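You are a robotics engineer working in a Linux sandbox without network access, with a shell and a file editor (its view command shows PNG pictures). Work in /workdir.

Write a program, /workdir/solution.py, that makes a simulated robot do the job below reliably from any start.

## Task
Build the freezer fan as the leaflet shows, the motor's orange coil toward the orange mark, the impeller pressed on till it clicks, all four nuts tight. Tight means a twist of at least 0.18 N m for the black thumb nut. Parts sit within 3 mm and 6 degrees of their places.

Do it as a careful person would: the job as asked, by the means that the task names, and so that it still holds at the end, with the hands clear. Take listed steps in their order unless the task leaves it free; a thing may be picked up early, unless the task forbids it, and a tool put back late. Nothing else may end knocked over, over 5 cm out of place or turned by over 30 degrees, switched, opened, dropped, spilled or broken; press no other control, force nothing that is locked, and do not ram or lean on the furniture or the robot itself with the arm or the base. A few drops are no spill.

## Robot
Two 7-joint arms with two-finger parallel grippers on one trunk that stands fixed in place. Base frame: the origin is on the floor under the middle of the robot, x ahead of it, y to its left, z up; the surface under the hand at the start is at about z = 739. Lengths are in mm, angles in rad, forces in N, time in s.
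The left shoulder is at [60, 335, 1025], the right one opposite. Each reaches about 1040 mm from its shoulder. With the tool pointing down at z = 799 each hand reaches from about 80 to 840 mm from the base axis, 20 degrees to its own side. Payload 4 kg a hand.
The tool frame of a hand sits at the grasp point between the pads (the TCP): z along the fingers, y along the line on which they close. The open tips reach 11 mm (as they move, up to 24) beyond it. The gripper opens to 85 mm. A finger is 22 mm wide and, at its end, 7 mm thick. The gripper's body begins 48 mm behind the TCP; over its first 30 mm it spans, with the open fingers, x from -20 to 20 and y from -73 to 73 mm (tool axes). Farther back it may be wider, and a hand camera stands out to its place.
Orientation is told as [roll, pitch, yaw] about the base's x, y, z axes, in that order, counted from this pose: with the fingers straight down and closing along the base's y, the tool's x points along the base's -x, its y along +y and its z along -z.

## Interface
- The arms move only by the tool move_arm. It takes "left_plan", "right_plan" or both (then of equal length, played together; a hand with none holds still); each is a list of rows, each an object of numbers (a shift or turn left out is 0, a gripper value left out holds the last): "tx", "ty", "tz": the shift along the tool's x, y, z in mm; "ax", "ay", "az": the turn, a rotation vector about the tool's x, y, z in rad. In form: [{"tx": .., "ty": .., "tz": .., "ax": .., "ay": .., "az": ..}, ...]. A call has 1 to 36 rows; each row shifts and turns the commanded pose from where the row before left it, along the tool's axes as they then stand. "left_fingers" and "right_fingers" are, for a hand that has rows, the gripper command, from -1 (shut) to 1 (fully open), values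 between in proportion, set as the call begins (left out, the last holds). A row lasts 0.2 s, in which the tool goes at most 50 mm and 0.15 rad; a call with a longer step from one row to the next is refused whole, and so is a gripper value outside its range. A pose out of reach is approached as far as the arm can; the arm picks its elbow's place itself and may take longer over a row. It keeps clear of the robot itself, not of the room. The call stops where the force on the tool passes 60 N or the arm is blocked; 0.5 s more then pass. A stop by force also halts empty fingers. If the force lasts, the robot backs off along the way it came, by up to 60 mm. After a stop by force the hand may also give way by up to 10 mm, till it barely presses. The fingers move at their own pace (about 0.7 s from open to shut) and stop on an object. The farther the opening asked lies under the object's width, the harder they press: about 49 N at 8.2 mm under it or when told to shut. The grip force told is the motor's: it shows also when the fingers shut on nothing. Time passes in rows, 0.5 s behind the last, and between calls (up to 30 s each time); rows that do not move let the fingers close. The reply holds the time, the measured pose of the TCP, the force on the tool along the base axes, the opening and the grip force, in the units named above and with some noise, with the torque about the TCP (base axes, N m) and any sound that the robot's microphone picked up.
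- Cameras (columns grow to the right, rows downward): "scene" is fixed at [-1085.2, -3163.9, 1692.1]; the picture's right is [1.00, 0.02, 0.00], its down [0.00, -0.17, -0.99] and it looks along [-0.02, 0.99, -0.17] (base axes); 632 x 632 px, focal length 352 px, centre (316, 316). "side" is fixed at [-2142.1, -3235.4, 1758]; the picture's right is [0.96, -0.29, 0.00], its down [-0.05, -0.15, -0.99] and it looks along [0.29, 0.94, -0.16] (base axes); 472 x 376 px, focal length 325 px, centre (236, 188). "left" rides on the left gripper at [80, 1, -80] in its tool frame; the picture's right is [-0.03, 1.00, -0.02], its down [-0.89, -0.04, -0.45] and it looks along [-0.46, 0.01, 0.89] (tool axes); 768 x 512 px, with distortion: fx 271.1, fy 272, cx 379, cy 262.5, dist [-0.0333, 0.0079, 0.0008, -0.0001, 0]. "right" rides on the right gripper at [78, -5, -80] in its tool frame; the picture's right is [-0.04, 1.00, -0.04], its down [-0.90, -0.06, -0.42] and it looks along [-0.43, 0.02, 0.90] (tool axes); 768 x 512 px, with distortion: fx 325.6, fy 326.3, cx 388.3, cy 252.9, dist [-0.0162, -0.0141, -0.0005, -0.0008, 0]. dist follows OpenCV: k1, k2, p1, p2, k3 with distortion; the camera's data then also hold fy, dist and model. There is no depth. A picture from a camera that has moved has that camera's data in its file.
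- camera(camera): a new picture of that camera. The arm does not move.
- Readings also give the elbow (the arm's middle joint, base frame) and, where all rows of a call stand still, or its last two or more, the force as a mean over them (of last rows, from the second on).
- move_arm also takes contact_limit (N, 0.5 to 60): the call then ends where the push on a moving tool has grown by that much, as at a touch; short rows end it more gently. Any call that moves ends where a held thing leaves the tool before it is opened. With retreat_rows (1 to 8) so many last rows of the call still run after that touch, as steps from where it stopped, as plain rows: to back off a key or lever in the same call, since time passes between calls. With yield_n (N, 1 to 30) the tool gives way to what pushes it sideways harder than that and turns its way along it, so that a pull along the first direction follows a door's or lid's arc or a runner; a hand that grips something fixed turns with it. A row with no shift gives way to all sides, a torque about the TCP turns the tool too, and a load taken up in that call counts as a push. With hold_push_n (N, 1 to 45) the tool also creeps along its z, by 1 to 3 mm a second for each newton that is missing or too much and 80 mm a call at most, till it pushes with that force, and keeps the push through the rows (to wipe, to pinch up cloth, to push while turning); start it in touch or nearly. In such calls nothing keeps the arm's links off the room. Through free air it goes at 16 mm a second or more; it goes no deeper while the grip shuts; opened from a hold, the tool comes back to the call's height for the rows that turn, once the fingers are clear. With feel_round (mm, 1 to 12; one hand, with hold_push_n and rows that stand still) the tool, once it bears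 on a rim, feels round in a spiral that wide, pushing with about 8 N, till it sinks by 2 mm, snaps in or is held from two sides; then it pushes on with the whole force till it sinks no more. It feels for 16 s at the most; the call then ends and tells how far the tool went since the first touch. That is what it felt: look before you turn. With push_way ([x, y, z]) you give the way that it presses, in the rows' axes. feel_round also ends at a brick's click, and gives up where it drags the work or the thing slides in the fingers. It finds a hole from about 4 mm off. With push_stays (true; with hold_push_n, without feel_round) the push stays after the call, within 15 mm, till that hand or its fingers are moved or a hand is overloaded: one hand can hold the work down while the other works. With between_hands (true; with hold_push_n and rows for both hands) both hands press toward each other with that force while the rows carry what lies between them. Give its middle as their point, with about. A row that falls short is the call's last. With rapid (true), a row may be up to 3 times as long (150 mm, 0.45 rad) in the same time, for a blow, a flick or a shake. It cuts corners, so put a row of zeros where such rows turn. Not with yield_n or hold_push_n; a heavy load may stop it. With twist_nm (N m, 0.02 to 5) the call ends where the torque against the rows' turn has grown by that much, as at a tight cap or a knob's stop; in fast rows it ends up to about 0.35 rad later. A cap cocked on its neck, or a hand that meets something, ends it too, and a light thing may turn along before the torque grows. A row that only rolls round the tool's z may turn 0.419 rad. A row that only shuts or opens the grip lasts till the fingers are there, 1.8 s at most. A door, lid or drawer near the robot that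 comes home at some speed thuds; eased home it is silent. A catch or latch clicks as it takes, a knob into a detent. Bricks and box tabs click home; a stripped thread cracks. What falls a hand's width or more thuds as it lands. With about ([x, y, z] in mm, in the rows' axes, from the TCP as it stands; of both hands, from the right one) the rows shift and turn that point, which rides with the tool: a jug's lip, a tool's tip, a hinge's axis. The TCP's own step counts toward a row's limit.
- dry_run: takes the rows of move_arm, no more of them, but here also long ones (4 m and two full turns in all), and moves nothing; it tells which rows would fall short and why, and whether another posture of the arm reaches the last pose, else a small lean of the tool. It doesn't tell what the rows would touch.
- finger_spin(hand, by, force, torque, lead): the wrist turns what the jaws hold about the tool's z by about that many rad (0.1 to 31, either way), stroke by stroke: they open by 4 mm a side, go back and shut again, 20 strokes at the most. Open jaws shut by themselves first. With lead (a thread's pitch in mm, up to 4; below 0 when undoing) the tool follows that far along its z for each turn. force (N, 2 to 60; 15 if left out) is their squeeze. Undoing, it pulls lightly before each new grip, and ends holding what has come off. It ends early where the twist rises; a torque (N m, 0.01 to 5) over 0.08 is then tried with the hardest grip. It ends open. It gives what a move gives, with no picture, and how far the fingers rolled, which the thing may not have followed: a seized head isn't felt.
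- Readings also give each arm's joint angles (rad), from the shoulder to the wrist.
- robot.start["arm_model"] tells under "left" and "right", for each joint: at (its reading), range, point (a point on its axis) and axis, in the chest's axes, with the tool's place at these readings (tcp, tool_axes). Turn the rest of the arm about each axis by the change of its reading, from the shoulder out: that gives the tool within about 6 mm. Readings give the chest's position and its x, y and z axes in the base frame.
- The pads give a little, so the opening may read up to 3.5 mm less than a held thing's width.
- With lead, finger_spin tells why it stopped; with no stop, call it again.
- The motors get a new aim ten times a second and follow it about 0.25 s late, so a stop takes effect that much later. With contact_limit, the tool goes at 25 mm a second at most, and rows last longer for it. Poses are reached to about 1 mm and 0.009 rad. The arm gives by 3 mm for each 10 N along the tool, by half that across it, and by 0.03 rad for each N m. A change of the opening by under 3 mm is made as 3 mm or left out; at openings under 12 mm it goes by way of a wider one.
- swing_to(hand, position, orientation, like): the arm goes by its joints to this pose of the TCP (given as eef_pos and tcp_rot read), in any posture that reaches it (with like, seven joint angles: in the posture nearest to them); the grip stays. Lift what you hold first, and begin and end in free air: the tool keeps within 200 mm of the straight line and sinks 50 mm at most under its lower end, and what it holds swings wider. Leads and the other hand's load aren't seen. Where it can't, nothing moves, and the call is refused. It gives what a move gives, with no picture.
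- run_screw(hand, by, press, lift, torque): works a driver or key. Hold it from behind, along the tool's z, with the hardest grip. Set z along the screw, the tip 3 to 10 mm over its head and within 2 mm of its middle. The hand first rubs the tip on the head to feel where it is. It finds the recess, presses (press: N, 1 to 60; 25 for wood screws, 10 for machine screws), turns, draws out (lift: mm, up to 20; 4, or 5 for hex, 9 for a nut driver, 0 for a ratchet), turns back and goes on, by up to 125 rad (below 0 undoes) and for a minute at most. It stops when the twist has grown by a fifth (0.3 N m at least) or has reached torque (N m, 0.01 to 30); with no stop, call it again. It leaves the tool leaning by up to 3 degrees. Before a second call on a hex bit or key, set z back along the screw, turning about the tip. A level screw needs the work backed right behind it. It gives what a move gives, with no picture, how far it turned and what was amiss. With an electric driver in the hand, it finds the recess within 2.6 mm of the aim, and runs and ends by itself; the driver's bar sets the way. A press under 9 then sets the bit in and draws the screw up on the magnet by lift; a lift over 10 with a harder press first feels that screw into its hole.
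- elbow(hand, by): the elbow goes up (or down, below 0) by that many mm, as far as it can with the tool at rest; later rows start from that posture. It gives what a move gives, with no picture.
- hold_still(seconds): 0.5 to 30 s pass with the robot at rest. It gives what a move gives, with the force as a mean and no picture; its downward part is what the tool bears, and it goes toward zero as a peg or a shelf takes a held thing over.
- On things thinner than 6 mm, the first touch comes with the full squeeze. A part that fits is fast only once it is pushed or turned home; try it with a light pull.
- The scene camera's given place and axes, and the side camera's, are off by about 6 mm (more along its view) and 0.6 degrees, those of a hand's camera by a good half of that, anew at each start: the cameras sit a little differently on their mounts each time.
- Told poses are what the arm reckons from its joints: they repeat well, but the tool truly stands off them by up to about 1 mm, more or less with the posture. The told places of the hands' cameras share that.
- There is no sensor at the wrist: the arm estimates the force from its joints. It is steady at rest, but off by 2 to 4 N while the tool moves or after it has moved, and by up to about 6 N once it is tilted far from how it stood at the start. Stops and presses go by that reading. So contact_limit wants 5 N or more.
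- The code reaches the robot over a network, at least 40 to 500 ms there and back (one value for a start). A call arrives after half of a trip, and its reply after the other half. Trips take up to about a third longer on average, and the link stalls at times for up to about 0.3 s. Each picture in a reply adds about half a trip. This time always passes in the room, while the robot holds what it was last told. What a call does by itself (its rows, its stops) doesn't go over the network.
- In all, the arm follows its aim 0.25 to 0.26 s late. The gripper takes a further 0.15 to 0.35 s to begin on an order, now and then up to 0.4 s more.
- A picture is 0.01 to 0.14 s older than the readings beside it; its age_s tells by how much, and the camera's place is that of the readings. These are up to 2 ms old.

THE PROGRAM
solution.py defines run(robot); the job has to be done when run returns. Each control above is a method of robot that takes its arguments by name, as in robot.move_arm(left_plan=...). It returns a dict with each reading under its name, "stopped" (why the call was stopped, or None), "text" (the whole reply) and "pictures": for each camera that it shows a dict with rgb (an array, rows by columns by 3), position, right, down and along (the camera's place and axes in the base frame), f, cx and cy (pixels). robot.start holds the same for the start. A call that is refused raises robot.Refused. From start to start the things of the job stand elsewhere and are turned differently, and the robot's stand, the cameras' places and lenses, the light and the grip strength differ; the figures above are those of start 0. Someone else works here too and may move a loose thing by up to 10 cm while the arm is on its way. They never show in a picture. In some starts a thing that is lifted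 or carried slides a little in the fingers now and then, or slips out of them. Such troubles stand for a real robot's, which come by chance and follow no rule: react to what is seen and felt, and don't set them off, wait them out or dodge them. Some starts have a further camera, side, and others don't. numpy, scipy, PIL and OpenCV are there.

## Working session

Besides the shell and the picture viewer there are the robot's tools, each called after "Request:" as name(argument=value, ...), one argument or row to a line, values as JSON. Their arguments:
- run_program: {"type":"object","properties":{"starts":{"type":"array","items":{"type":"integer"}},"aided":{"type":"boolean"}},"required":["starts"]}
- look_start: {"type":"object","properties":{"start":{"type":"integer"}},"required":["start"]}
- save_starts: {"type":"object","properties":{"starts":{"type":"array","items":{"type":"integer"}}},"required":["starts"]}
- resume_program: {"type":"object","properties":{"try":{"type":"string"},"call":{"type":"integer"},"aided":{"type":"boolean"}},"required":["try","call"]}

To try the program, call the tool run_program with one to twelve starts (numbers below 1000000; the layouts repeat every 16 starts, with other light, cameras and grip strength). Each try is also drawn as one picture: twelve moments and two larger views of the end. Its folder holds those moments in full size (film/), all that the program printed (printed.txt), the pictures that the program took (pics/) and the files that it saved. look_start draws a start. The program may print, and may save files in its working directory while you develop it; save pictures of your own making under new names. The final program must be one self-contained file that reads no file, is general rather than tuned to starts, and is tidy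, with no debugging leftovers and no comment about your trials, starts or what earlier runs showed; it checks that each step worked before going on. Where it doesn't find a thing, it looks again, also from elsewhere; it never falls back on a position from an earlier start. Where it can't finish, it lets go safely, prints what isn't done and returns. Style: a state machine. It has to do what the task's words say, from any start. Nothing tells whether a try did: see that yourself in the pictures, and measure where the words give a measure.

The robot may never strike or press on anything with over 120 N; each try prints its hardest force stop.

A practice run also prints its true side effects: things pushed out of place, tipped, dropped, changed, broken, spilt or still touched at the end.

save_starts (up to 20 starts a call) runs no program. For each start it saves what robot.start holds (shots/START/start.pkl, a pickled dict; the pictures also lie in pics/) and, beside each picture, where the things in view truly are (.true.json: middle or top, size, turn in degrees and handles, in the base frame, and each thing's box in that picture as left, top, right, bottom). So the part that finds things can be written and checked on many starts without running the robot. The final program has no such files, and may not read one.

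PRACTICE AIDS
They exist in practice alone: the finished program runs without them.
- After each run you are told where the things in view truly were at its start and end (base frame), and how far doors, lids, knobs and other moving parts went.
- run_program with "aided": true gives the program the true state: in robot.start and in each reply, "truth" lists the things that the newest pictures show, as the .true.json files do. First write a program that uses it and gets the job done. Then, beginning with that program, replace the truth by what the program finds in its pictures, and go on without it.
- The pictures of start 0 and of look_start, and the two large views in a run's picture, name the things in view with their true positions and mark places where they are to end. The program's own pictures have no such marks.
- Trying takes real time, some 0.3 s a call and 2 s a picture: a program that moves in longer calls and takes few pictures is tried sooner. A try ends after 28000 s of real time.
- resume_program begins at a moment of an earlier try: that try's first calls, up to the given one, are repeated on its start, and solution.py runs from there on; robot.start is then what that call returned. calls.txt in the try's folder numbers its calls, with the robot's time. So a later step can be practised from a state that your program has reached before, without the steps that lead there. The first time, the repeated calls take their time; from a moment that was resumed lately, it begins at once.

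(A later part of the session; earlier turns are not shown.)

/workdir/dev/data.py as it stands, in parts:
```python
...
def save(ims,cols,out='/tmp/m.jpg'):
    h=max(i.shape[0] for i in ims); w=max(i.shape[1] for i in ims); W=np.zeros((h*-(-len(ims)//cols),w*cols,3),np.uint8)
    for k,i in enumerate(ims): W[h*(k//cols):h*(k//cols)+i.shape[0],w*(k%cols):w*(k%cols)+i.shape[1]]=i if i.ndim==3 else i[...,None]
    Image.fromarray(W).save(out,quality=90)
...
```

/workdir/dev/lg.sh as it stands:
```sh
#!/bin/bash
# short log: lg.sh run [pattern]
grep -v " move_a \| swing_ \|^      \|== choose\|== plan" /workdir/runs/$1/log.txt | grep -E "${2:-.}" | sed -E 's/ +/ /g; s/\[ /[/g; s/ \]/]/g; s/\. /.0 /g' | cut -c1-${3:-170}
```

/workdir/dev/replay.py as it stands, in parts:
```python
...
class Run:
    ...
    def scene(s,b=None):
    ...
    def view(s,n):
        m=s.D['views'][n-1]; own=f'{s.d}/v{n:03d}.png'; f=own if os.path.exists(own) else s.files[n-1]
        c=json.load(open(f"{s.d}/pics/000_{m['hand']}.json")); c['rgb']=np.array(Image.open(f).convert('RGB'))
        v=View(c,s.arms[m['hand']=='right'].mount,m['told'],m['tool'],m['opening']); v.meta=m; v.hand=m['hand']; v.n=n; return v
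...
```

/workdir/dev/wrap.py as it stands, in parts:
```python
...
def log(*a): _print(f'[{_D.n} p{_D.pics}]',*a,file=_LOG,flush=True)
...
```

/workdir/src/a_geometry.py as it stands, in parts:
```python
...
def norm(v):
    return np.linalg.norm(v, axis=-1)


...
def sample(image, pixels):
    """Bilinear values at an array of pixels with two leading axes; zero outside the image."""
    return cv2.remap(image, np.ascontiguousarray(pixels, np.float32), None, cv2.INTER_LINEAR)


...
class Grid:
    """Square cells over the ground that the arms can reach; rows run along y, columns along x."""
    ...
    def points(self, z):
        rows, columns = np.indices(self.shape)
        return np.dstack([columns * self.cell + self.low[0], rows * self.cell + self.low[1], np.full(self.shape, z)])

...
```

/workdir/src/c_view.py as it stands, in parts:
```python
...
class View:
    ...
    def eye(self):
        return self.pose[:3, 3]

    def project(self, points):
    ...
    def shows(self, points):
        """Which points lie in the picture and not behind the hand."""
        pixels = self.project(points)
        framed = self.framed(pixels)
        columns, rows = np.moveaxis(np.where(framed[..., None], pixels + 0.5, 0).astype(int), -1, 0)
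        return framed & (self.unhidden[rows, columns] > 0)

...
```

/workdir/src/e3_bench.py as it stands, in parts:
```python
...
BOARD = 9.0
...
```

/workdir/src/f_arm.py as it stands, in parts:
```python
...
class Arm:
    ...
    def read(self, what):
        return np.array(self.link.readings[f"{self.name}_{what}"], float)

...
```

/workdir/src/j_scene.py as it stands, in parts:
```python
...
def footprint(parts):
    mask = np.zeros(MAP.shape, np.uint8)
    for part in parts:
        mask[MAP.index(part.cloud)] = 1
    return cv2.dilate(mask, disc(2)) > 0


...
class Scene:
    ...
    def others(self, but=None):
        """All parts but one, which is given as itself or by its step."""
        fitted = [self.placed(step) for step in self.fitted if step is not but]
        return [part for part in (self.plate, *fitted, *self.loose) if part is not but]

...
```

```bash
cd /workdir; free -m; ls -la runs/015_start160 ; tail -3 runs/015_start160/log.txt | cut -c1-200; tail -3 runs/015_start160/calls.txt | cut -c1-300; cat runs/015_start160/printed.txt; tail -2 runs/015_start165/log.txt | cut -c1-200; for s in 161 162 163 164 166 175; do grep "== " runs/015_start$s/log.txt | sed -n '2p;$p'; done; cat /sys/fs/cgroup/memory.events /sys/fs/cgroup/memory.max /sys/fs/cgroup/memory.peak 2>&1; dmesg 2>/dev/null | tail -5
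```

```text
               total        used        free      shared  buff/cache   available
Mem:            3983         286        3762          13         116        3696
Swap:              0           0           0
total 1036
drwxr-xr-x  4 agent agent   4096 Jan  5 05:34 .
drwxr-xr-x 30 agent agent   4096 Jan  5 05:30 ..
-rw-r--r--  1 agent agent   1622 Jan  1  1970 calls.txt
drwxr-xr-x  2 agent agent   4096 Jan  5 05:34 film
-rw-r--r--  1 agent agent 920721 Jan  1  1970 film.png
-rw-r--r--  1 agent agent   7574 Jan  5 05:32 log.txt
drwxr-xr-x  2 agent agent   4096 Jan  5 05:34 pics
-rw-r--r--  1 agent agent      0 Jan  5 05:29 printed.txt
-rw-r--r--  1 agent agent 107905 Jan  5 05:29 solution.py
[84 p37]    143.7 l move_a {'plan': 8, 'fingers': 1.0} [613.5, -92.5, 903.1] [-0.443, 0.103, 0.215] F [0.6, -0.2, -1.2] Mz 0.13 w 85.2 0.0  (1.2s)
[86 p38]    147.6 l move_a {'plan': 16, 'fingers': 1.0} [598.0, -153.1, 915.3] [-0.164, 0.146, 1.986] F [0.0, 1.3, -0.5] Mz 0.14 w 85.2 0.0  (2.2s)
[88 p39]    151.4 l move_a {'plan': 16, 'fingers': 1.0} [594.9, -95.4, 902.3] [0.45, 0.054, -2.623] F [0.7, 0.6, 0.0] Mz -0.06 w 85.2 0.1  (2.2s)
87 147.6 s camera
88 151.4 s move_arm
89 151.5 s camera
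[87 p38]    152.4 l move_a {'plan': 6, 'fingers': 1.0} [602.8, 57.4, 907.0] [-0.201, -0.082, -1.623] F [1.2, 0.3, 0.1] Mz 0.02 w 85.2 0.1  (1.0s)
[89 p39]    156.3 l move_a {'plan': 16, 'fingers': 1.0} [554.2, -22.7, 900.5] [-0.438, 0.115, 2.757] F [-0.9, 2.6, -0.8] Mz -0.07 w 85.2 0.0  (1.9s)
[89 p40] == choose  sim 169.0 real 289 cpu 61 mem 727
[649 p245] == report  sim 1429.7 real 1677 cpu 181 mem 727
[91 p40] == choose  sim 183.2 real 332 cpu 60 mem 724
[614 p238] == report  sim 1254.4 real 1504 cpu 153 mem 724
[88 p40] == choose  sim 191.2 real 325 cpu 63 mem 722
[471 p177] == report  sim 1113.8 real 1262 cpu 153 mem 722
[89 p40] == choose  sim 188.6 real 341 cpu 63 mem 776
[306 p124] == report  sim 807.7 real 868 cpu 107 mem 776
[90 p40] == choose  sim 172.4 real 312 cpu 58 mem 690
[681 p258] == report  sim 1503.3 real 2108 cpu 288 mem 690
[90 p40] == choose  sim 159.5 real 284 cpu 61 mem 727
[546 p208] == report  sim 1190.7 real 1432 cpu 167 mem 727
cat: /sys/fs/cgroup/memory.events: No such file or directory
cat: /sys/fs/cgroup/memory.max: No such file or directory
cat: /sys/fs/cgroup/memory.peak: No such file or directory
```

```bash
cd /workdir && dev/lg.sh 015_start163 "slide|identify|seated|plan_|line_up|>>>" 150 | head -90
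```

```text
[88 p40] >>> base plate and 14 parts found
[88 p40] == slide sim 191.2 real 325 cpu 63 mem 722
[88 p40] plan_slide: left cost 0.18 seat False w5.5 load [82.63 -0.0 82.74] lean [0.08 0.08] to [614.9 -25.5 730.8] y98.1 t0.1 (0.2s)
[100 p43] >>> base plate pulled within reach
[106 p46] identify: cushion [467.3 156.1 740.3] y89.7 t0.1 moved 4.9 s=0.74 TRUTH d=[-0.7 0.1 -0.1] y-90.0 t0 (1.9s)
[106 p46] plan_carry: left cost 0.85 seat True w4.7 load [0.0 -20.92 24.68] lean [0.12 0.01] to [619.3 -20.6 737.3] y-167.6 t0.0 (0.1s)
[113 p48] line_up: off [0.17 -0.08 32.53] (0.4s)
[115 p49] line_up: off [-0.1 0.13 13.15] (0.4s)
[118 p50] line_up: off [0.45 -0.56 0.57] (0.4s)
[124 p52] seated: cushion True off [-0.5 0.6 0.] y-0.1 t1.0 s=0.67 TRUTH d=[-0.4 -0.2 -0.8] y12.0 t0 (0.4s)
[124 p52] >>> cushion fitted
[130 p55] identify: motor [447.1 247.7 740.5] y-91.7 t0.1 moved 0.3 s=0.61 TRUTH d=[0.3 -0.0 0.1] y-92.0 t0 (2.7s)
[130 p55] plan_carry: left cost 0.53 seat True w47.1 load [-25.63 0.0 16.51] lean [0.15 0.05] to [619.0 -20.6 741.3] y-167.6 t0.0 (0.1s)
[137 p57] line_up: off [-0.81 -0.71 39.38] (0.5s)
[139 p58] line_up: off [0.05 -0.06 19.23] (0.4s)
[142 p59] line_up: off [0.1 0.19 0.35] (0.4s)
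[148 p61] seated: motor True off [0.1 0.5 1.3] y-0.3 t1.0 s=0.64 TRUTH d=[0.4 -1.2 -0.1] y-168.0 t0 (0.3s)
[148 p61] >>> motor fitted
[156 p64] identify: drip ring [400.8 -397.0 739.9] y-3.3 t1.1 moved 1.6 s=0.81 TRUTH d=[-0.2 -0.1 -0.4] y46.0 t0 (0.9s)
[156 p64] plan_carry: right cost 1.71 seat True w28.3 load [0.0 0.0 22.45] lean [1.11 0.] to [618.9 -20.2 776.7] y-62.7 t0.0 (0.2s)
[164 p66] line_up: off [-1.38 -0.87 57.72] (0.4s)
[166 p67] line_up: off [0.15 0.66 37.59] (0.3s)
[169 p68] line_up: off [0.8 0.46 1.49] (0.4s)
[175 p70] seated: drip ring True off [-0.6 -0.7 -0.] y-0.5 t2.0 s=0.75 TRUTH d=[0.3 -0.4 -1.4] y167.0 t0 (0.2s)
[175 p70] >>> drip ring fitted
[181 p73] identify: impeller [501.9 -213.1 740.8] y11.9 t0.1 moved 0.8 s=0.90 TRUTH d=[-0.8 -0.2 0.3] y150.0 t0 (1.3s)
[181 p73] plan_carry: right cost 0.35 seat True w26.4 load [0.0 0.0 29.75] lean [0.12 0.] to [619.0 -20.1 788.4] y-62.5 t0.0 (0.1s)
[188 p75] line_up: off [0.18 0.54 46.23] (0.5s)
[190 p76] line_up: off [0.17 0.42 25.61] (0.5s)
[193 p77] line_up: off [-0.57 -0.04 1.13] (0.5s)
[199 p79] seated: impeller True off [0.7 -0.3 0.1] y32.9 t0.6 s=0.73 TRUTH d=[0.6 0.2 -0.9] y148.0 t0 (0.5s)
[199 p79] >>> impeller fitted
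[212 p82] seated: impeller True off [0.1 -0.4 -0.5] y32.9 t0.6 s=0.74 TRUTH d=[0.5 -0.5 -0.9] y148.0 t0 (0.5s)
[212 p82] >>> impeller clicked
[220 p85] identify: spacer [516.8 309.4 740.4] y39.2 t0.3 moved 0.6 s=0.76 TRUTH d=[-0.3 -0.7 -0.] y32.0 t0 (1.0s)
[220 p85] plan_carry: left cost 0.41 seat True w18.5 load [0.0 0.0 34.43] lean [0.33 0.13] to [549.7 23.5 737.4] y-122.5 t0.1 (0.9s)
[227 p87] line_up: off [-0.96 -0.51 131.98] (0.3s)
[229 p88] line_up: off [-0.07 0.52 111.43] (0.3s)
[232 p89] line_up: off [0.35 0.16 89.08] (0.3s)
[234 p90] line_up: off [-0.96 0.95 -2.72] (0.4s)
[240 p92] seated: spacer True off [-0.1 0.5 0.1] y7.6 t0.4 s=0.73 TRUTH d=[0.2 -0.5 -0.8] y-9.0 t0 (0.2s)
[240 p92] >>> spacer fitted
[246 p95] identify: spacer [522.6 183.4 740.] y32.5 t0.3 moved 0.3 s=0.73 TRUTH d=[-0.4 -0.7 -0.4] y78.0 t0 (0.9s)
[246 p95] plan_carry: left cost 0.48 seat True w18.5 load [0.0 0.0 34.43] lean [0.26 0.08] to [574.9 -90.2 737.6] y-77.7 t0.1 (0.8s)
[253 p97] line_up: off [-0.01 -0.47 131.55] (0.4s)
[255 p98] line_up: off [0.04 -0.04 111.15] (0.3s)
[258 p99] line_up: off [-0.16 0.27 88.47] (0.3s)
[260 p100] line_up: off [-0.84 -0.49 -2.34] (0.3s)
[266 p102] seated: spacer True off [-0.6 0.2 -0.4] y4.3 t0.4 s=0.69 TRUTH d=[0.5 0.3 -1.5] y104.0 t0 (0.2s)
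[266 p102] >>> spacer fitted
[273 p105] identify: spacer [698.8 384.4 740.] y29.9 t0.5 moved 0.2 s=0.79 TRUTH d=[-0.3 -0.8 -0.5] y-82.0 t0 (1.1s)
[273 p105] plan_carry: left cost 0.59 seat True w18.5 load [0.0 0.0 34.43] lean [0.5 0.08] to [664.1 49.5 737.5] y-167.7 t0.1 (0.5s)
[280 p107] line_up: off [-0.43 0.72 132.03] (0.4s)
[282 p108] line_up: off [-0.06 0.34 111.14] (0.3s)
[285 p109] line_up: off [0.55 0.18 89.06] (0.3s)
[287 p110] line_up: off [0.74 -0.43 0.47] (0.3s)
[293 p112] seated: spacer True off [-0.2 0.4 0.2] y10.6 t0.6 s=0.66 TRUTH d=[-0.1 -0.6 -0.8] y171.0 t0 (0.2s)
[293 p112] >>> spacer fitted
[299 p115] identify: spacer [436.7 354.1 740.3] y13.6 t0.4 moved 0.3 s=0.70 TRUTH d=[-0.1 0.0 -0.1] y82.0 t0 (0.9s)
[299 p115] plan_carry: left cost 1.49 seat True w18.5 load [-4.63 0.0 33.82] lean [15.18 15.08] to [688.6 -65.2 737.8] y-122.7 t0.2 (0.5s)
[306 p117] line_up: off [-1.38 -0.9 130.89] (0.5s)
[308 p118] line_up: off [-0.43 -0.13 110.52] (0.4s)
[311 p119] line_up: off [-0.73 -0.6 88.28] (0.4s)
[313 p120] line_up: off [1.12 -0.14 0.35] (0.3s)
[319 p122] seated: spacer True off [-0.7 0.5 -0.2] y2.7 t0.2 s=0.60 TRUTH d=[-0.3 -0.6 -1.2] y-54.0 t0 (0.2s)
[319 p122] >>> spacer fitted
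[325 p125] identify: shroud [724.8 294.8 739.7] y27.0 t5.7 moved 0.1 s=0.73 TRUTH d=[-0.5 -0.2 -1.] y117.0 t6 (1.9s)
[325 p125] plan_carry: left cost 0.74 seat True w4.5 load [0.0 54.47 31.83] lean [5.66 0.13] to [619.6 -20.5 784.7] y102.2 t0.1 (0.0s)
[332 p127] line_up: off [-0.89 0.39 84.65] (1.0s)
[334 p128] line_up: off [-0.54 0.4 64.38] (0.9s)
[337 p129] line_up: off [-0.22 0.18 41.86] (0.9s)
[339 p130] line_up: off [0.29 0.16 0.5] (0.9s)
[345 p132] seated: shroud True off [-0.2 0.0 0.2] y0.0 t0.1 s=0.73 TRUTH d=[-0.2 -0.6 -0.8] y102.0 t0 (0.8s)
[345 p132] >>> shroud fitted
[353 p135] identify: guard [622.9 -285.3 740.8] y57.8 t0.2 moved 0.6 s=0.72 TRUTH d=[-0.1 -0.3 0.4] y148.0 t0 (1.7s)
[353 p135] plan_carry: right cost 0.36 seat True w22.1 load [0.0 0.0 30.5] lean [0.18 0.15] to [619.7 -20.6 819.4] y-77.8 t0.1 (0.1s)
[360 p137] line_up: off [-0.57 0.49 48.5] (1.0s)
[362 p138] line_up: off [0.24 0.34 29.02] (1.0s)
[365 p139] line_up: off [0.03 0.23 0.87] (1.0s)
[371 p141] seated: guard True off [0.2 -0.0 0.4] y-0.0 t0.2 s=0.66 TRUTH d=[-0.6 -1.2 -0.3] y-168.0 t0 (0.9s)
[371 p141] >>> guard fitted
[377 p144] identify: nut [489.6 -288.8 740.7] y-6.2 t0.4 moved 0.5 s=0.67 TRUTH d=[-0.4 -0.7 -0.3] y20.0 t0 (1.2s)
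[377 p144] plan_carry: right cost 0.71 seat True w24.9 load [0.0 0.0 19.76] lean [0.42 0.28] to [575.0 -90.7 828.] y-47.7 t0.3 (0.2s)
[384 p146] line_up: off [0.03 -0.69 41.69] (0.6s)
[386 p147] line_up: off [-0.14 -0.34 20.94] (0.6s)
[389 p148] line_up: off [-0.13 0.07 0.81] (0.6s)
[395 p150] seated: nut True off [0.2 0.1 0.5] y-2.5 t0.4 s=0.53 TRUTH d=[0.1 -1.1 -0.3] y38.0 t0 (0.4s)
[395 p150] >>> nut fitted
[401 p153] identify: nut [483.1 -407.5 740.6] y5.6 t0.2 moved 0.8 s=0.67 TRUTH d=[0.1 -0.5 -0.4] y70.0 t0 (1.3s)
[401 p153] plan_carry: right cost 0.72 seat True w24.9 load [0.0 0.0 19.76] lean [0.23 0.21] to [549.8 23.1 827.1] y-62.4 t0.2 (0.2s)
```

```bash
cd /workdir && cat > dev/seg.sh <<'EOF'
#!/bin/bash
# seg.sh run firstcall lastcall [width] : full log between two calls
awk -v a=$2 -v b=$3 '/^\[/{n=substr($1,2)+0} n>=a&&n<=b' /workdir/runs/$1/log.txt | grep -v "== choose\|== plan" | sed -E "s/ +/ /g; s/\[ /[/g; s/ \]/]/g; s/move_a //; s/\{'plan': /{/; s/'contact_limit'/cl/; s/'fingers'/f/; s/stopped in row/row/; s/, / /g; s/ \([0-9.]+s\)$//; s/'push_way': \[[^]]*\]//; s/ \((left|right) hand\)//; s/ sim [0-9].*//" | cut -c1-${4:-210}
EOF
chmod +x dev/seg.sh; grep ">>>" runs/015_start161/log.txt | tail -11 | cut -c1-60;  grep ">>>" runs/015_start166/log.txt | tail -8 | cut -c1-60; n=$(grep "guard fitted" runs/015_start161/log.txt | sed -E 's/^\[([0-9]+).*/\1/'); dev/seg.sh 015_start161 $((n+6)) $((n+42))
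```

```text
[377 p143] >>> shroud fitted
[402 p152] >>> guard fitted
[429 p162] >>> insert: the nut does not go home
[471 p177] >>> nut fitted
[498 p187] >>> insert: the nut does not go home
[536 p201] >>> nut fitted
[564 p211] >>> insert: the nut does not go home
[582 p218] >>> inspect: the nut is not where it was seen
[624 p236] >>> nut fitted
[648 p245] >>> nut fitted
[649 p245] >>> Not done: nut not tight, nut not tight, nut n
[460 p176] >>> guard fitted
[488 p186] >>> insert: the nut does not go home
[527 p200] >>> insert: the nut does not go home
[566 p214] >>> insert: the nut does not go home
[606 p228] >>> insert: the nut does not go home
[607 p228] >>> recover: the right arm stopped on its way: st
[660 p250] >>> insert: the nut does not go home
[681 p258] >>> Not done: nut not fitted, nut not fitted, nut
[408 p155] identify: nut [474.5 -449.5 742.1] y-15.4 t0.7 moved 1.8 s=0.69 TRUTH d=[-1.6 0.5 1.3] y-177.0 t0
[408 p155] plan_carry: right cost 0.69 seat True w25.5 load [0. 0. 19.72] lean [0.75 0.02] to [523.2 -103.2 829.7] y-71.0 t0.0
[408 p155] == pick
[409 p155] 909.9 r {15 f: -0.16} [473.8 -450.1 792.1] [-0.005 0.012 -2.625] F [0.8 -2.8 1.4] Mz -0.04 w 35.7 0.1
[411 p156] 911.3 r {2} [474.4 -450.0 792.0] [-0.005 0.012 -2.625] F [1.3 -2.7 0.3] Mz -0.05 w 35.7 0.1
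[412 p156] 913.7 r {9 cl: 7.0} [474.9 -449.9 770.2] [-0.005 0.012 -2.625] F [0.2 -1.4 1.4] Mz -0.04 w 35.7 0.1
[413 p156] 916.0 r {5 f: -0.61} [475.0 -450.0 770.5] [-0.005 0.012 -2.625] F [0.4 -1.5 1.3] Mz -0.02 w 25.5 50.2
[413 p156] == bring
[414 p156] 921.3 r {23} [523.4 -103.2 898.5] [0.0 0.0 -2.808] F [1.8 0.2 -1.0] Mz 0.05 w 25.5 50.1
[415 p157] track: True [593.6 -56.2 731.4] y-101.0 t0.0 s=0.62 TRUTH d=[-1.4 -0.2 1.7] y-101.0 t0
[415 p157] in_hand: shift [-0.03 0.26 0.] turn [-0. -0.05 -0.] s=0.59 TRUTH d=[-0.9 -0.6 1.3] y173.0 t1
[415 p157] line_up: off [-0.15 0.02 40.24]
[416 p157] 923.6 r {4} [524.4 -102.9 879.7] [0.0 0.0 -2.808] F [0.6 -1.3 0.0] Mz 0.1 w 25.5 49.8
[417 p158] track: True [593. -56.3 731.2] y-101.0 t0.0 s=0.63 TRUTH d=[-2. -0.3 1.5] y-101.0 t0
[417 p158] in_hand: shift [-0.17 -0.11 -0.05] turn [-0. -0.04 0.] s=0.61 TRUTH d=[-1. -0.2 1.6] y173.0 t1
[417 p158] line_up: off [1.16 0.44 21.63]
[418 p158] 925.5 r {2} [523.7 -103.1 874.1] [0.002 0.0 -2.808] F [0.9 -0.4 0.3] Mz -0.01 w 25.5 50.5
[418 p158] == insert
[419 p158] 928.4 r {10 cl: 7.0} [523.7 -102.9 860.2] [0.0 0.0 -2.817] F [1.9 -1.3 1.7] Mz 0.07 w 25.5 49.5 row 10: TOUCH
[420 p159] track: True [593. -56.4 731.1] y-101.2 t0.0 s=0.63 TRUTH d=[-2. -0.4 1.5] y-101.0 t0
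[420 p159] in_hand: shift [0.11 -0. 0.05] turn [-0. -0.05 -0.] s=0.52 TRUTH d=[-0.6 -0.2 2.] y172.0 t0
[420 p159] line_up: off [0.71 0.36 2.12]
[421 p159] 931.0 r {3 cl: 7.0} [523.6 -102.9 860.2] [0.0 0.0 -2.808] F [2.2 -0.7 2.1] Mz 0.03 w 25.5 49.8 row 3: TOUCH
[422 p159] 932.7 r {5 'hold_push_n': 13 } [523.6 -102.9 860.2] [0.0 0.002 -2.808] F [-0.6 -2.7 12.6] Mz 0.04 w 25.5 50.3
[423 p160] track: True [592.9 -56.7 731.2] y-101.2 t0.0 s=0.64 TRUTH d=[-2.1 -0.6 1.5] y-101.0 t0
[423 p160] in_hand: shift [-0.14 0.24 -0.03] turn [-0. 0.02 0.] s=0.50 TRUTH d=[-0.8 -0.4 2.1] y173.0 t0
[423 p160] line_up: off [0.69 0.34 2.07]
[424 p160] 935.2 r {3 cl: 7.0} [523.6 -102.9 860.2] [0.002 0.002 -2.817] F [1.8 -0.7 1.2] Mz 0.05 w 25.5 49.7 row 3: TOUCH
[425 p160] 936.8 r {5 'hold_push_n': 18 } [523.6 -102.9 860.2] [0.002 0.002 -2.817] F [-4.3 -3.7 17.7] Mz 0.04 w 25.5 50.5
[426 p161] track: True [593.1 -56.4 731.2] y-101.2 t0.0 s=0.63 TRUTH d=[-1.9 -0.4 1.5] y-101.0 t0
[426 p161] in_hand: shift [0.16 -0.14 0.07] turn [-0. -0.04 -0.] s=0.52 TRUTH d=[-0.6 -0.3 2.] y172.0 t0
[426 p161] line_up: off [0.66 0.27 2.05]
[427 p161] 939.0 r {3 cl: 7.0} [523.7 -102.9 860.2] [0.002 0.002 -2.812] F [-0.7 -1.5 1.8] Mz 0.03 w 25.5 50.6 row 3: TOUCH
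[428 p161] 940.7 r {5 'hold_push_n': 23 } [525.8 -102.5 860.2] [0.002 0.006 -2.814] F [-6.1 -4.3 23.2] Mz -0.1 w 25.5 50.4
[429 p162] track: True [594.8 -55.3 731.2] y-100.6 t0.0 s=0.63 TRUTH d=[-2.2 -0.3 1.5] y-101.0 t0
[429 p162] in_hand: shift [-0.03 -0.05 0.01] turn [-0. 0. 0.] s=0.50 TRUTH d=[-0.4 -0.8 2.] y173.0 t0
[429 p162] line_up: off [0.69 0.3 2.03]
[429 p162] >>> insert: the nut does not go home
[429 p162] == recover
[430 p162] 946.9 r {23} [475.2 -449.4 782.9] [-0.005 0.012 -2.626] F [0.9 -0.7 -1.5] Mz -0.01 w 25.2 49.8
[431 p163] in_hand: shift [0.02 -0.23 -0.02] turn [-0. -0.16 0.] s=0.60 TRUTH d=[-1. 0.7 1.7] y-176.0 t2
[432 p163] 948.4 r {2} [475.2 -450.2 779.8] [-0.005 0.012 -2.628] F [3.0 -0.1 -1.6] Mz -0.13 w 25.2 50.4
[433 p163] 950.2 r {8 cl: 5.5} [474.5 -450.3 770.7] [0.0 0.019 -2.62] F [3.1 0.2 1.0] Mz -0.11 w 25.2 50.6 row 6: TOUCH
[434 p163] 952.3 r {5 f: -0.16} [474.5 -450.3 770.7] [0.0 0.019 -2.62] F [3.1 0.0 0.8] Mz -0.13 w 35.1 0.0
[435 p163] 953.4 r {2} [474.5 -449.6 808.3] [0.0 0.019 -2.62] F [3.3 -1.0 0.1] Mz -0.19 w 35.1 0.1
[436 p163] 958.0 r {16 f: 1.0} [592.1 -55.2 891.5] [-0.002 -0.002 -2.66] F [0.7 -3.1 0.2] Mz -0.05 w 85.2 0.1
[438 p164] 962.4 r {16 f: 1.0} [575.5 -60.2 889.3] [-0.218 -0.045 1.697] F [0.7 -1.9 -0.5] Mz 0.13 w 85.2 0.0
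[440 p165] 970.3 r {35 f: 1.0} [596.8 -34.9 888.5] [-0.213 -0.05 -0.223] F [0.4 -1.2 0.4] Mz -0.03 w 85.2 0.1
[441 p166] track: True [592.7 -56.5 731.4] y-100.6 t0.2 s=0.53 TRUTH d=[-1.3 0.8 1.8] y-101.0 t0
[441 p166] == inspect
[442 p166] 979.2 r {36 f: 1.0} [581.9 -347.6 831.9] [0.005 0.037 1.627] F [0.0 2.2 0.4] Mz 0.07 w 85.2 0.0
[443 p166] 981.9 r {10 f: 1.0} [578.6 -416.7 819.2] [0.003 0.0 0.628] F [0.8 -1.4 0.5] Mz 0.03 w 85.2 0.0
```

```bash
cd /workdir && dev/seg.sh 015_start166 595 608 200 | grep -v "track\|in_hand"; dev/seg.sh 015_start166 608 640 160 | grep -E "seated|==|identify|stock|^ "; echo; dev/seg.sh 015_start166 90 150 170 | grep -E "plan_slide|track|cl: 12|>>>"
```

```text
[595 p224] 1261.9 r {2} [566.6 16.5 886.2] [0.0 0.003 -2.749] F [-0.1 -0.4 1.2] Mz -0.34 w 24.4 70.6
[595 p224] == insert
[596 p224] 1264.4 r {9 cl: 7.0} [567.1 15.6 873.7] [-0.003 0.003 -2.749] F [0.3 0.1 3.5] Mz -0.15 w 24.4 70.8 row 9: TOUCH
[597 p225] line_up: off [0.41 0.18 3.07]
[598 p225] 1266.6 r {3 cl: 7.0} [567.2 15.6 873.7] [-0.003 0.002 -2.749] F [0.4 0.3 2.0] Mz -0.14 w 24.4 70.6 row 3: TOUCH
[599 p225] 1268.2 r {5 'hold_push_n': 13 } [567.2 15.6 873.7] [-0.002 0.0 -2.749] F [-2.7 -2.9 13.9] Mz -0.09 w 24.4 71.1
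[600 p226] line_up: off [0.52 0.26 3.12]
[601 p226] 1270.4 r {3 cl: 7.0} [567.2 15.7 873.7] [-0.002 -0.002 -2.749] F [-0.4 -0.9 2.2] Mz -0.11 w 24.4 70.8 row 3: TOUCH
[602 p226] 1272.0 r {5 'hold_push_n': 18 } [567.3 15.7 873.6] [-0.002 -0.004 -2.749] F [-6.6 -4.7 18.2] Mz -0.11 w 24.4 71.1
[603 p227] line_up: off [0.4 0.2 2.97]
[604 p227] 1274.2 r {3 cl: 7.0} [567.3 15.7 873.7] [0.0 -0.005 -2.749] F [-3.1 -2.2 3.6] Mz -0.11 w 24.4 70.9 row 3: TOUCH
[605 p227] 1275.8 r {5 'hold_push_n': 23 } [567.2 15.7 873.6] [0.0 -0.004 -2.749] F [-9.1 -6.6 23.2] Mz -0.13 w 24.4 70.8
[606 p228] line_up: off [0.41 0.21 2.94]
[606 p228] >>> insert: the nut does not go home
[606 p228] == recover
[607 p228] 1279.9 r {24} [651.0 -157.5 849.1] [-0.019 0.021 -2.552] F [-3.0 0.0 1.9] Mz -0.26 w 14.8 10.9 row 14: the held thing left the tool; the commanded pose is now the measured one
[607 p228] >>> recover: the right arm stopped on its way: row 14: the held thing left the tool; the commanded pose is now the measured one
[607 p228] == recover
[608 p228] 1282.1 r {5 f: -0.42} [650.9 -156.5 850.0] [-0.019 0.024 -2.55] F [-2.2 1.7 3.0] Mz 0.0 w 25.5 2.1
[623 p235] == search_near
[633 p240] take_stock: 
 nut [563. -319.6 758.6] y-111.0 t0.7 TRUTH d=[0.1 -0.6 2.5] y-174.0 t0
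 nut [613. -290.5 757.7] y-71.2 t0.9 TRUTH d=[-0.1 -0.6 1.5] y63.0 t0
 nut [672.4 -354. 758.] y-20.4 t1.8 TRUTH d=[0.4 0.2 1.9] y71.0 t0
[633 p240] == inspect
[639 p243] identify: nut [565.7 -325.8 757.8] y-88.2 t1.4 moved 7.0 s=0.48 TRUTH d=[-0.3 -0. 1.7] y-174.0 t0
[639 p243] == pick

[90 p40] >>> base plate and 14 parts found
[90 p40] plan_slide: left cost 0.24 seat False w5.3 load [57.15 -57.15 81.28] lean [0.17 0.17] to [599.3 41.9 748.2] y150.6 t0.2
[92 p41] track: True [735.2 9.7 747.8] y60.6 t0.1 s=0.80 TRUTH d=[-0.8 -1.2 2.5] y61.0 t0
[96 p41] 214.4 l {33 cl: 12} [625.4 -4.1 833.5] [0.002 -0.016 2.629] F [-7.7 4.1 4.0] Mz 0.02 w 5.2 70.2 row 8: TOUCH
[102 p43] track: True [704. 4.9 748.1] y53.4 t0.3 s=0.40 TRUTH d=[-3.3 -1. 2.8] y52.0 t0
[102 p43] >>> slide: the base plate is still too far off
[108 p46] track: True [706.3 4.9 748.2] y51.4 t0.1 s=0.73 TRUTH d=[-0.8 -1. 2.9] y52.0 t0
[108 p46] plan_slide: left cost 0.20 seat False w5.3 load [57.15 -57.15 81.28] lean [0.15 0.15] to [594.3 44.9 748.2] y141.4 t0.1
[110 p47] track: True [706.1 4.9 748.] y51.6 t0.1 s=0.78 TRUTH d=[-0.9 -1. 2.7] y52.0 t0
[114 p47] 248.9 l {29 cl: 12} [603.4 5.4 832.9] [-0.002 -0.014 2.468] F [-8.9 4.7 1.3] Mz 0.1 w 5.2 69.9 row 7: TOUCH
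[122 p50] track: True [684.6 7. 748.2] y45.8 t0.2 s=0.68 TRUTH d=[-0.6 -0.9 3.] y46.0 t0
[122 p50] >>> slide: the base plate is still too far off
[128 p53] track: True [684.5 7. 748.3] y46.0 t0.1 s=0.76 TRUTH d=[-0.7 -0.9 3.] y46.0 t0
[128 p53] plan_slide: left cost 0.48 seat False w5.3 load [57.15 57.15 81.28] lean [0.14 0.14] to [588.5 39. 748.3] y46.0 t0.1
[130 p54] track: True [684.8 7.5 748.] y45.9 t0.1 s=0.82 TRUTH d=[-0.2 -0.5 2.8] y46.0 t0
[134 p54] 294.4 l {25 cl: 12} [630.1 107.6 832.8] [-0.002 -0.003 2.379] F [-5.2 3.2 2.2] Mz 0.0 w 5.2 70.5 row 13: TOUCH
[142 p57] track: False [631.9 27.1 746.9] y46.3 t0.2 s=0.07 TRUTH d=[-30.1 -7.1 1.6] y68.0 t0
[150 p61] track: True [661.9 32.5 748.1] y67.6 t0.1 s=0.77 TRUTH d=[-0.2 -1.4 2.8] y68.0 t0
[150 p61] >>> slide: the base plate is still too far off
```

```bash
cd /workdir && grep ">>>" runs/015_start162/log.txt | cut -c1-70 | sed -n '4,6p;11,14p'; n=$(grep "spacer fitted" runs/015_start162/log.txt | tail -1| sed -E 's/^\[([0-9]+).*/\1/'); dev/seg.sh 015_start162 $((n+6)) $((n+32)) 180 | grep -v "track"
```

```text
[166 p67] >>> motor fitted
[172 p70] >>> inspect: the drip ring is not where it was seen
[215 p88] >>> drip ring fitted
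[331 p130] >>> spacer fitted
[366 p144] >>> insert: the spacer does not go home
[413 p162] >>> insert: the spacer does not go home
[460 p180] >>> insert: the spacer does not go home
[337 p133] identify: spacer [478.7 484.7 743.] y24.4 t0.3 moved 0.3 s=0.74 TRUTH d=[-0.2 -1.4 0.9] y-176.0 t0
[337 p133] plan_carry: left cost 0.84 seat True w18.8 load [4. 0. 38.19] lean [0.29 0.09] to [625.8 176.1 740.8] y-59.8 t0.1
[337 p133] == pick
[338 p133] 785.1 l {9 f: -0.32} [475.4 482.5 827.1] [-0.007 -0.002 -2.717] F [-1.9 0.3 2.3] Mz -0.07 w 28.3 0.1
[340 p134] 786.3 l {2} [474.4 483.8 827.2] [-0.007 -0.002 -2.717] F [-2.1 0.0 1.7] Mz 0.01 w 28.3 0.1
[341 p134] 788.9 l {10 cl: 7.0} [474.9 483.1 804.7] [-0.007 -0.002 -2.719] F [-1.2 2.0 1.8] Mz 0.04 w 28.3 0.1
[342 p134] 791.1 l {5 f: -0.77} [474.8 483.1 804.9] [-0.007 0.007 -2.719] F [-1.0 2.2 1.3] Mz 0.02 w 19.3 57.5
[342 p134] == bring
[343 p134] 796.6 l {24} [621.6 174.4 936.5] [0.002 -0.002 -2.616] F [-1.6 2.0 1.0] Mz -0.07 w 19.3 57.4
[344 p135] in_hand: shift [0.33 0.19 0.19] turn [-0.09 -0.19 -0.02] s=0.87 TRUTH d=[-0.6 -0.7 0.2] y-170.0 t1
[344 p135] line_up: off [-0.4 0.31 133.59]
[345 p135] 798.6 l {4} [621.7 173.9 915.7] [0.0 0.007 -2.617] F [-2.3 2.5 2.5] Mz -0.03 w 19.3 57.4
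[346 p136] in_hand: shift [0.01 -0.22 0.04] turn [-0.05 -0.01 -0.04] s=0.82 TRUTH d=[-1.4 -0.8 0.4] y-170.0 t1
[346 p136] line_up: off [-0.18 0.13 112.69]
[347 p136] 800.1 l {2} [621.7 174.0 909.8] [0.0 0.007 -2.617] F [-2.5 2.1 2.1] Mz 0.01 w 19.3 57.4
[347 p136] == insert
[348 p136] 802.5 l {9 cl: 7.0} [622.1 174.1 893.0] [0.002 -0.002 -2.607] F [-2.5 2.1 2.1] Mz -0.06 w 19.3 57.5
[349 p137] in_hand: shift [-0.06 0.13 0.03] turn [-0.03 -0.06 0.01] s=0.81 TRUTH d=[-1.2 -1. 0.7] y-170.0 t1
[349 p137] line_up: off [-0.15 0.16 89.9]
[350 p137] 806.6 l {23 cl: 7.0} [622.3 174.0 838.4] [0.002 -0.002 -2.607] F [-1.8 1.7 1.6] Mz 0.02 w 19.3 57.3 row 14: TOUCH
[351 p138] in_hand: shift [-0.09 -0.01 -0.01] turn [-0.03 0.17 -0.01] s=0.70 TRUTH d=[-1.1 -1.1 0.1] y-170.0 t1
[351 p138] line_up: off [-0.06 -0.07 35.2]
[352 p138] 808.3 l {15 cl: 7.0} [622.4 173.5 838.4] [-0.005 0.0 -2.613] F [-2.4 1.6 1.6] Mz -0.07 w 19.3 57.2 row 3: TOUCH
[353 p139] in_hand: shift [0.09 0.07 0.07] turn [-0.05 0.06 -0.02] s=0.68 TRUTH d=[-0.9 -0.4 0.] y-170.0 t1
[353 p139] line_up: off [-0. -0.2 35.25]
[354 p139] 809.9 l {12 cl: 7.0} [622.2 173.5 838.4] [-0.005 0.0 -2.613] F [-2.5 1.7 2.0] Mz -0.07 w 19.3 56.9 row 3: TOUCH
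[355 p139] 811.5 l {5 'hold_push_n': 13 } [622.4 173.5 837.9] [-0.005 0.005 -2.613] F [-5.2 2.1 13.8] Mz -0.04 w 19.3 57.7
[356 p140] in_hand: shift [-0.31 0.12 -0.06] turn [-0.04 0.07 -0.] s=0.67 TRUTH d=[-1. -0.5 -0.4] y-170.0 t0
[356 p140] line_up: off [-0.01 -0.29 34.87]
[357 p140] 813.2 l {14 cl: 7.0} [622.5 173.4 838.0] [-0.007 -0.002 -2.613] F [-2.9 1.5 2.1] Mz 0.06 w 19.3 57.6 row 3: TOUCH
[358 p141] in_hand: shift [-0.11 -0.06 0.02] turn [-0.03 0.02 -0.02] s=0.67 TRUTH d=[-1.3 -0.7 -0.4] y-170.0 t1
[358 p141] line_up: off [-0.24 -0.59 34.88]
[359 p141] 814.9 l {12 cl: 7.0} [622.0 173.7 838.1] [-0.007 -0.002 -2.622] F [-1.9 0.9 1.6] Mz 0.01 w 19.3 57.5 row 3: TOUCH
[360 p141] 816.5 l {5 'hold_push_n': 18 } [622.4 173.2 837.9] [-0.009 0.004 -2.622] F [-6.0 2.0 18.2] Mz -0.05 w 19.3 57.6
[361 p142] in_hand: shift [0.08 -0.02 0.07] turn [-0.02 0.01 -0.01] s=0.71 TRUTH d=[-1.2 -0.7 -0.5] y-170.0 t0
[361 p142] line_up: off [-0.12 -0.52 34.77]
[362 p142] 818.2 l {14 cl: 7.0} [622.7 173.3 838.0] [-0.01 -0.002 -2.62] F [-3.2 1.5 2.9] Mz -0.04 w 19.3 57.1 row 3: TOUCH
[363 p143] in_hand: shift [-0.2 0.36 -0.01] turn [-0.05 0.02 0.01] s=0.69 TRUTH d=[-1.1 -1.1 -0.4] y-170.0 t1
[363 p143] line_up: off [0.04 -0.46 34.96]
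```

```bash
cd /workdir && dev/seg.sh 015_start166 659 668 170 | grep -v "in_hand"; cat > dev/map.py <<'EOF'
exec(open('/workdir/dev/replay.py').read())
def mapimg(R,S=None,extra=()):
    S=S or R.scene(); G=Grid(1.5); P=G.points(R.bench.level+BOARD); tot=np.zeros((*G.shape,3)); W=np.zeros(G.shape)+1e-12
    for n in range(1,31):
        v=R.view(n); w=v.shows(P)*((v.eye[2]-P[...,2])/norm(P-v.eye))**14; tot+=sample(v.rgb,v.project(P))*w[...,None]; W+=w
    im=np.uint8(tot/W[...,None])
    for m,c in((R.bench.boards,(255,0,255)),(R.bench.top,(0,0,255)),(footprint([*S.others(),*extra]),(0,255,0))):
        cs_,_=cv2.findContours(np.uint8(m),cv2.RETR_EXTERNAL,cv2.CHAIN_APPROX_SIMPLE); cv2.drawContours(im,[k*2 for k in cs_],-1,c,1)
    return np.ascontiguousarray(np.rot90(im[::-1])[90:-90,60:-60])
if __name__=='__main__': save([mapimg(Run(d)) for d in sys.argv[1:]],2 if len(sys.argv)>2 else 1)
EOF
python dev/map.py 015_start166 015_start162 015_start164 015_start161
```

```text
[659 p249] 1415.4 r {5 'hold_push_n': 23 } [550.6 -30.9 872.8] [-0.004 0.003 -2.92] F [-9.7 -0.3 22.7] Mz -0.11 w 23.5 70.5
[660 p250] track: True [630.9 -34. 748.2] y42.9 t0.3 s=0.43 TRUTH d=[-1.4 -0. 3.] y133.0 t0
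[660 p250] line_up: off [0.49 -0.51 2.23]
[660 p250] >>> insert: the nut does not go home
[660 p250] == recover
[661 p250] 1422.7 r {21} [568.9 -327.9 815.1] [-0.012 -0.078 1.876] F [-4.9 0.9 19.6] Mz 0.23 w 24.1 70.3
[663 p251] 1424.2 r {3} [569.2 -329.6 812.1] [-0.018 -0.089 1.867] F [-7.6 -3.3 33.8] Mz 0.42 w 23.5 70.4
[664 p251] 1425.2 r {10 cl: 5.5} [569.4 -329.9 815.5] [-0.02 -0.101 1.869] F [-2.1 1.4 2.6] Mz 0.08 w 23.5 69.6 row 2: TOUCH
[665 p251] 1428.2 r {5 f: -0.19} [568.9 -329.6 816.9] [-0.019 -0.101 1.871] F [0.0 -0.1 1.4] Mz -0.09 w 34.5 0.0 heard: thud
[666 p251] 1429.3 r {2} [570.1 -329.4 836.1] [-0.018 -0.092 1.871] F [-0.3 -0.5 0.6] Mz -0.09 w 34.5 0.1
[667 p251] 1432.5 r {13 f: 1.0} [635.0 -31.2 898.1] [0.0 0.005 1.677] F [-0.9 -0.7 1.7] Mz -0.15 w 84.7 0.0
```

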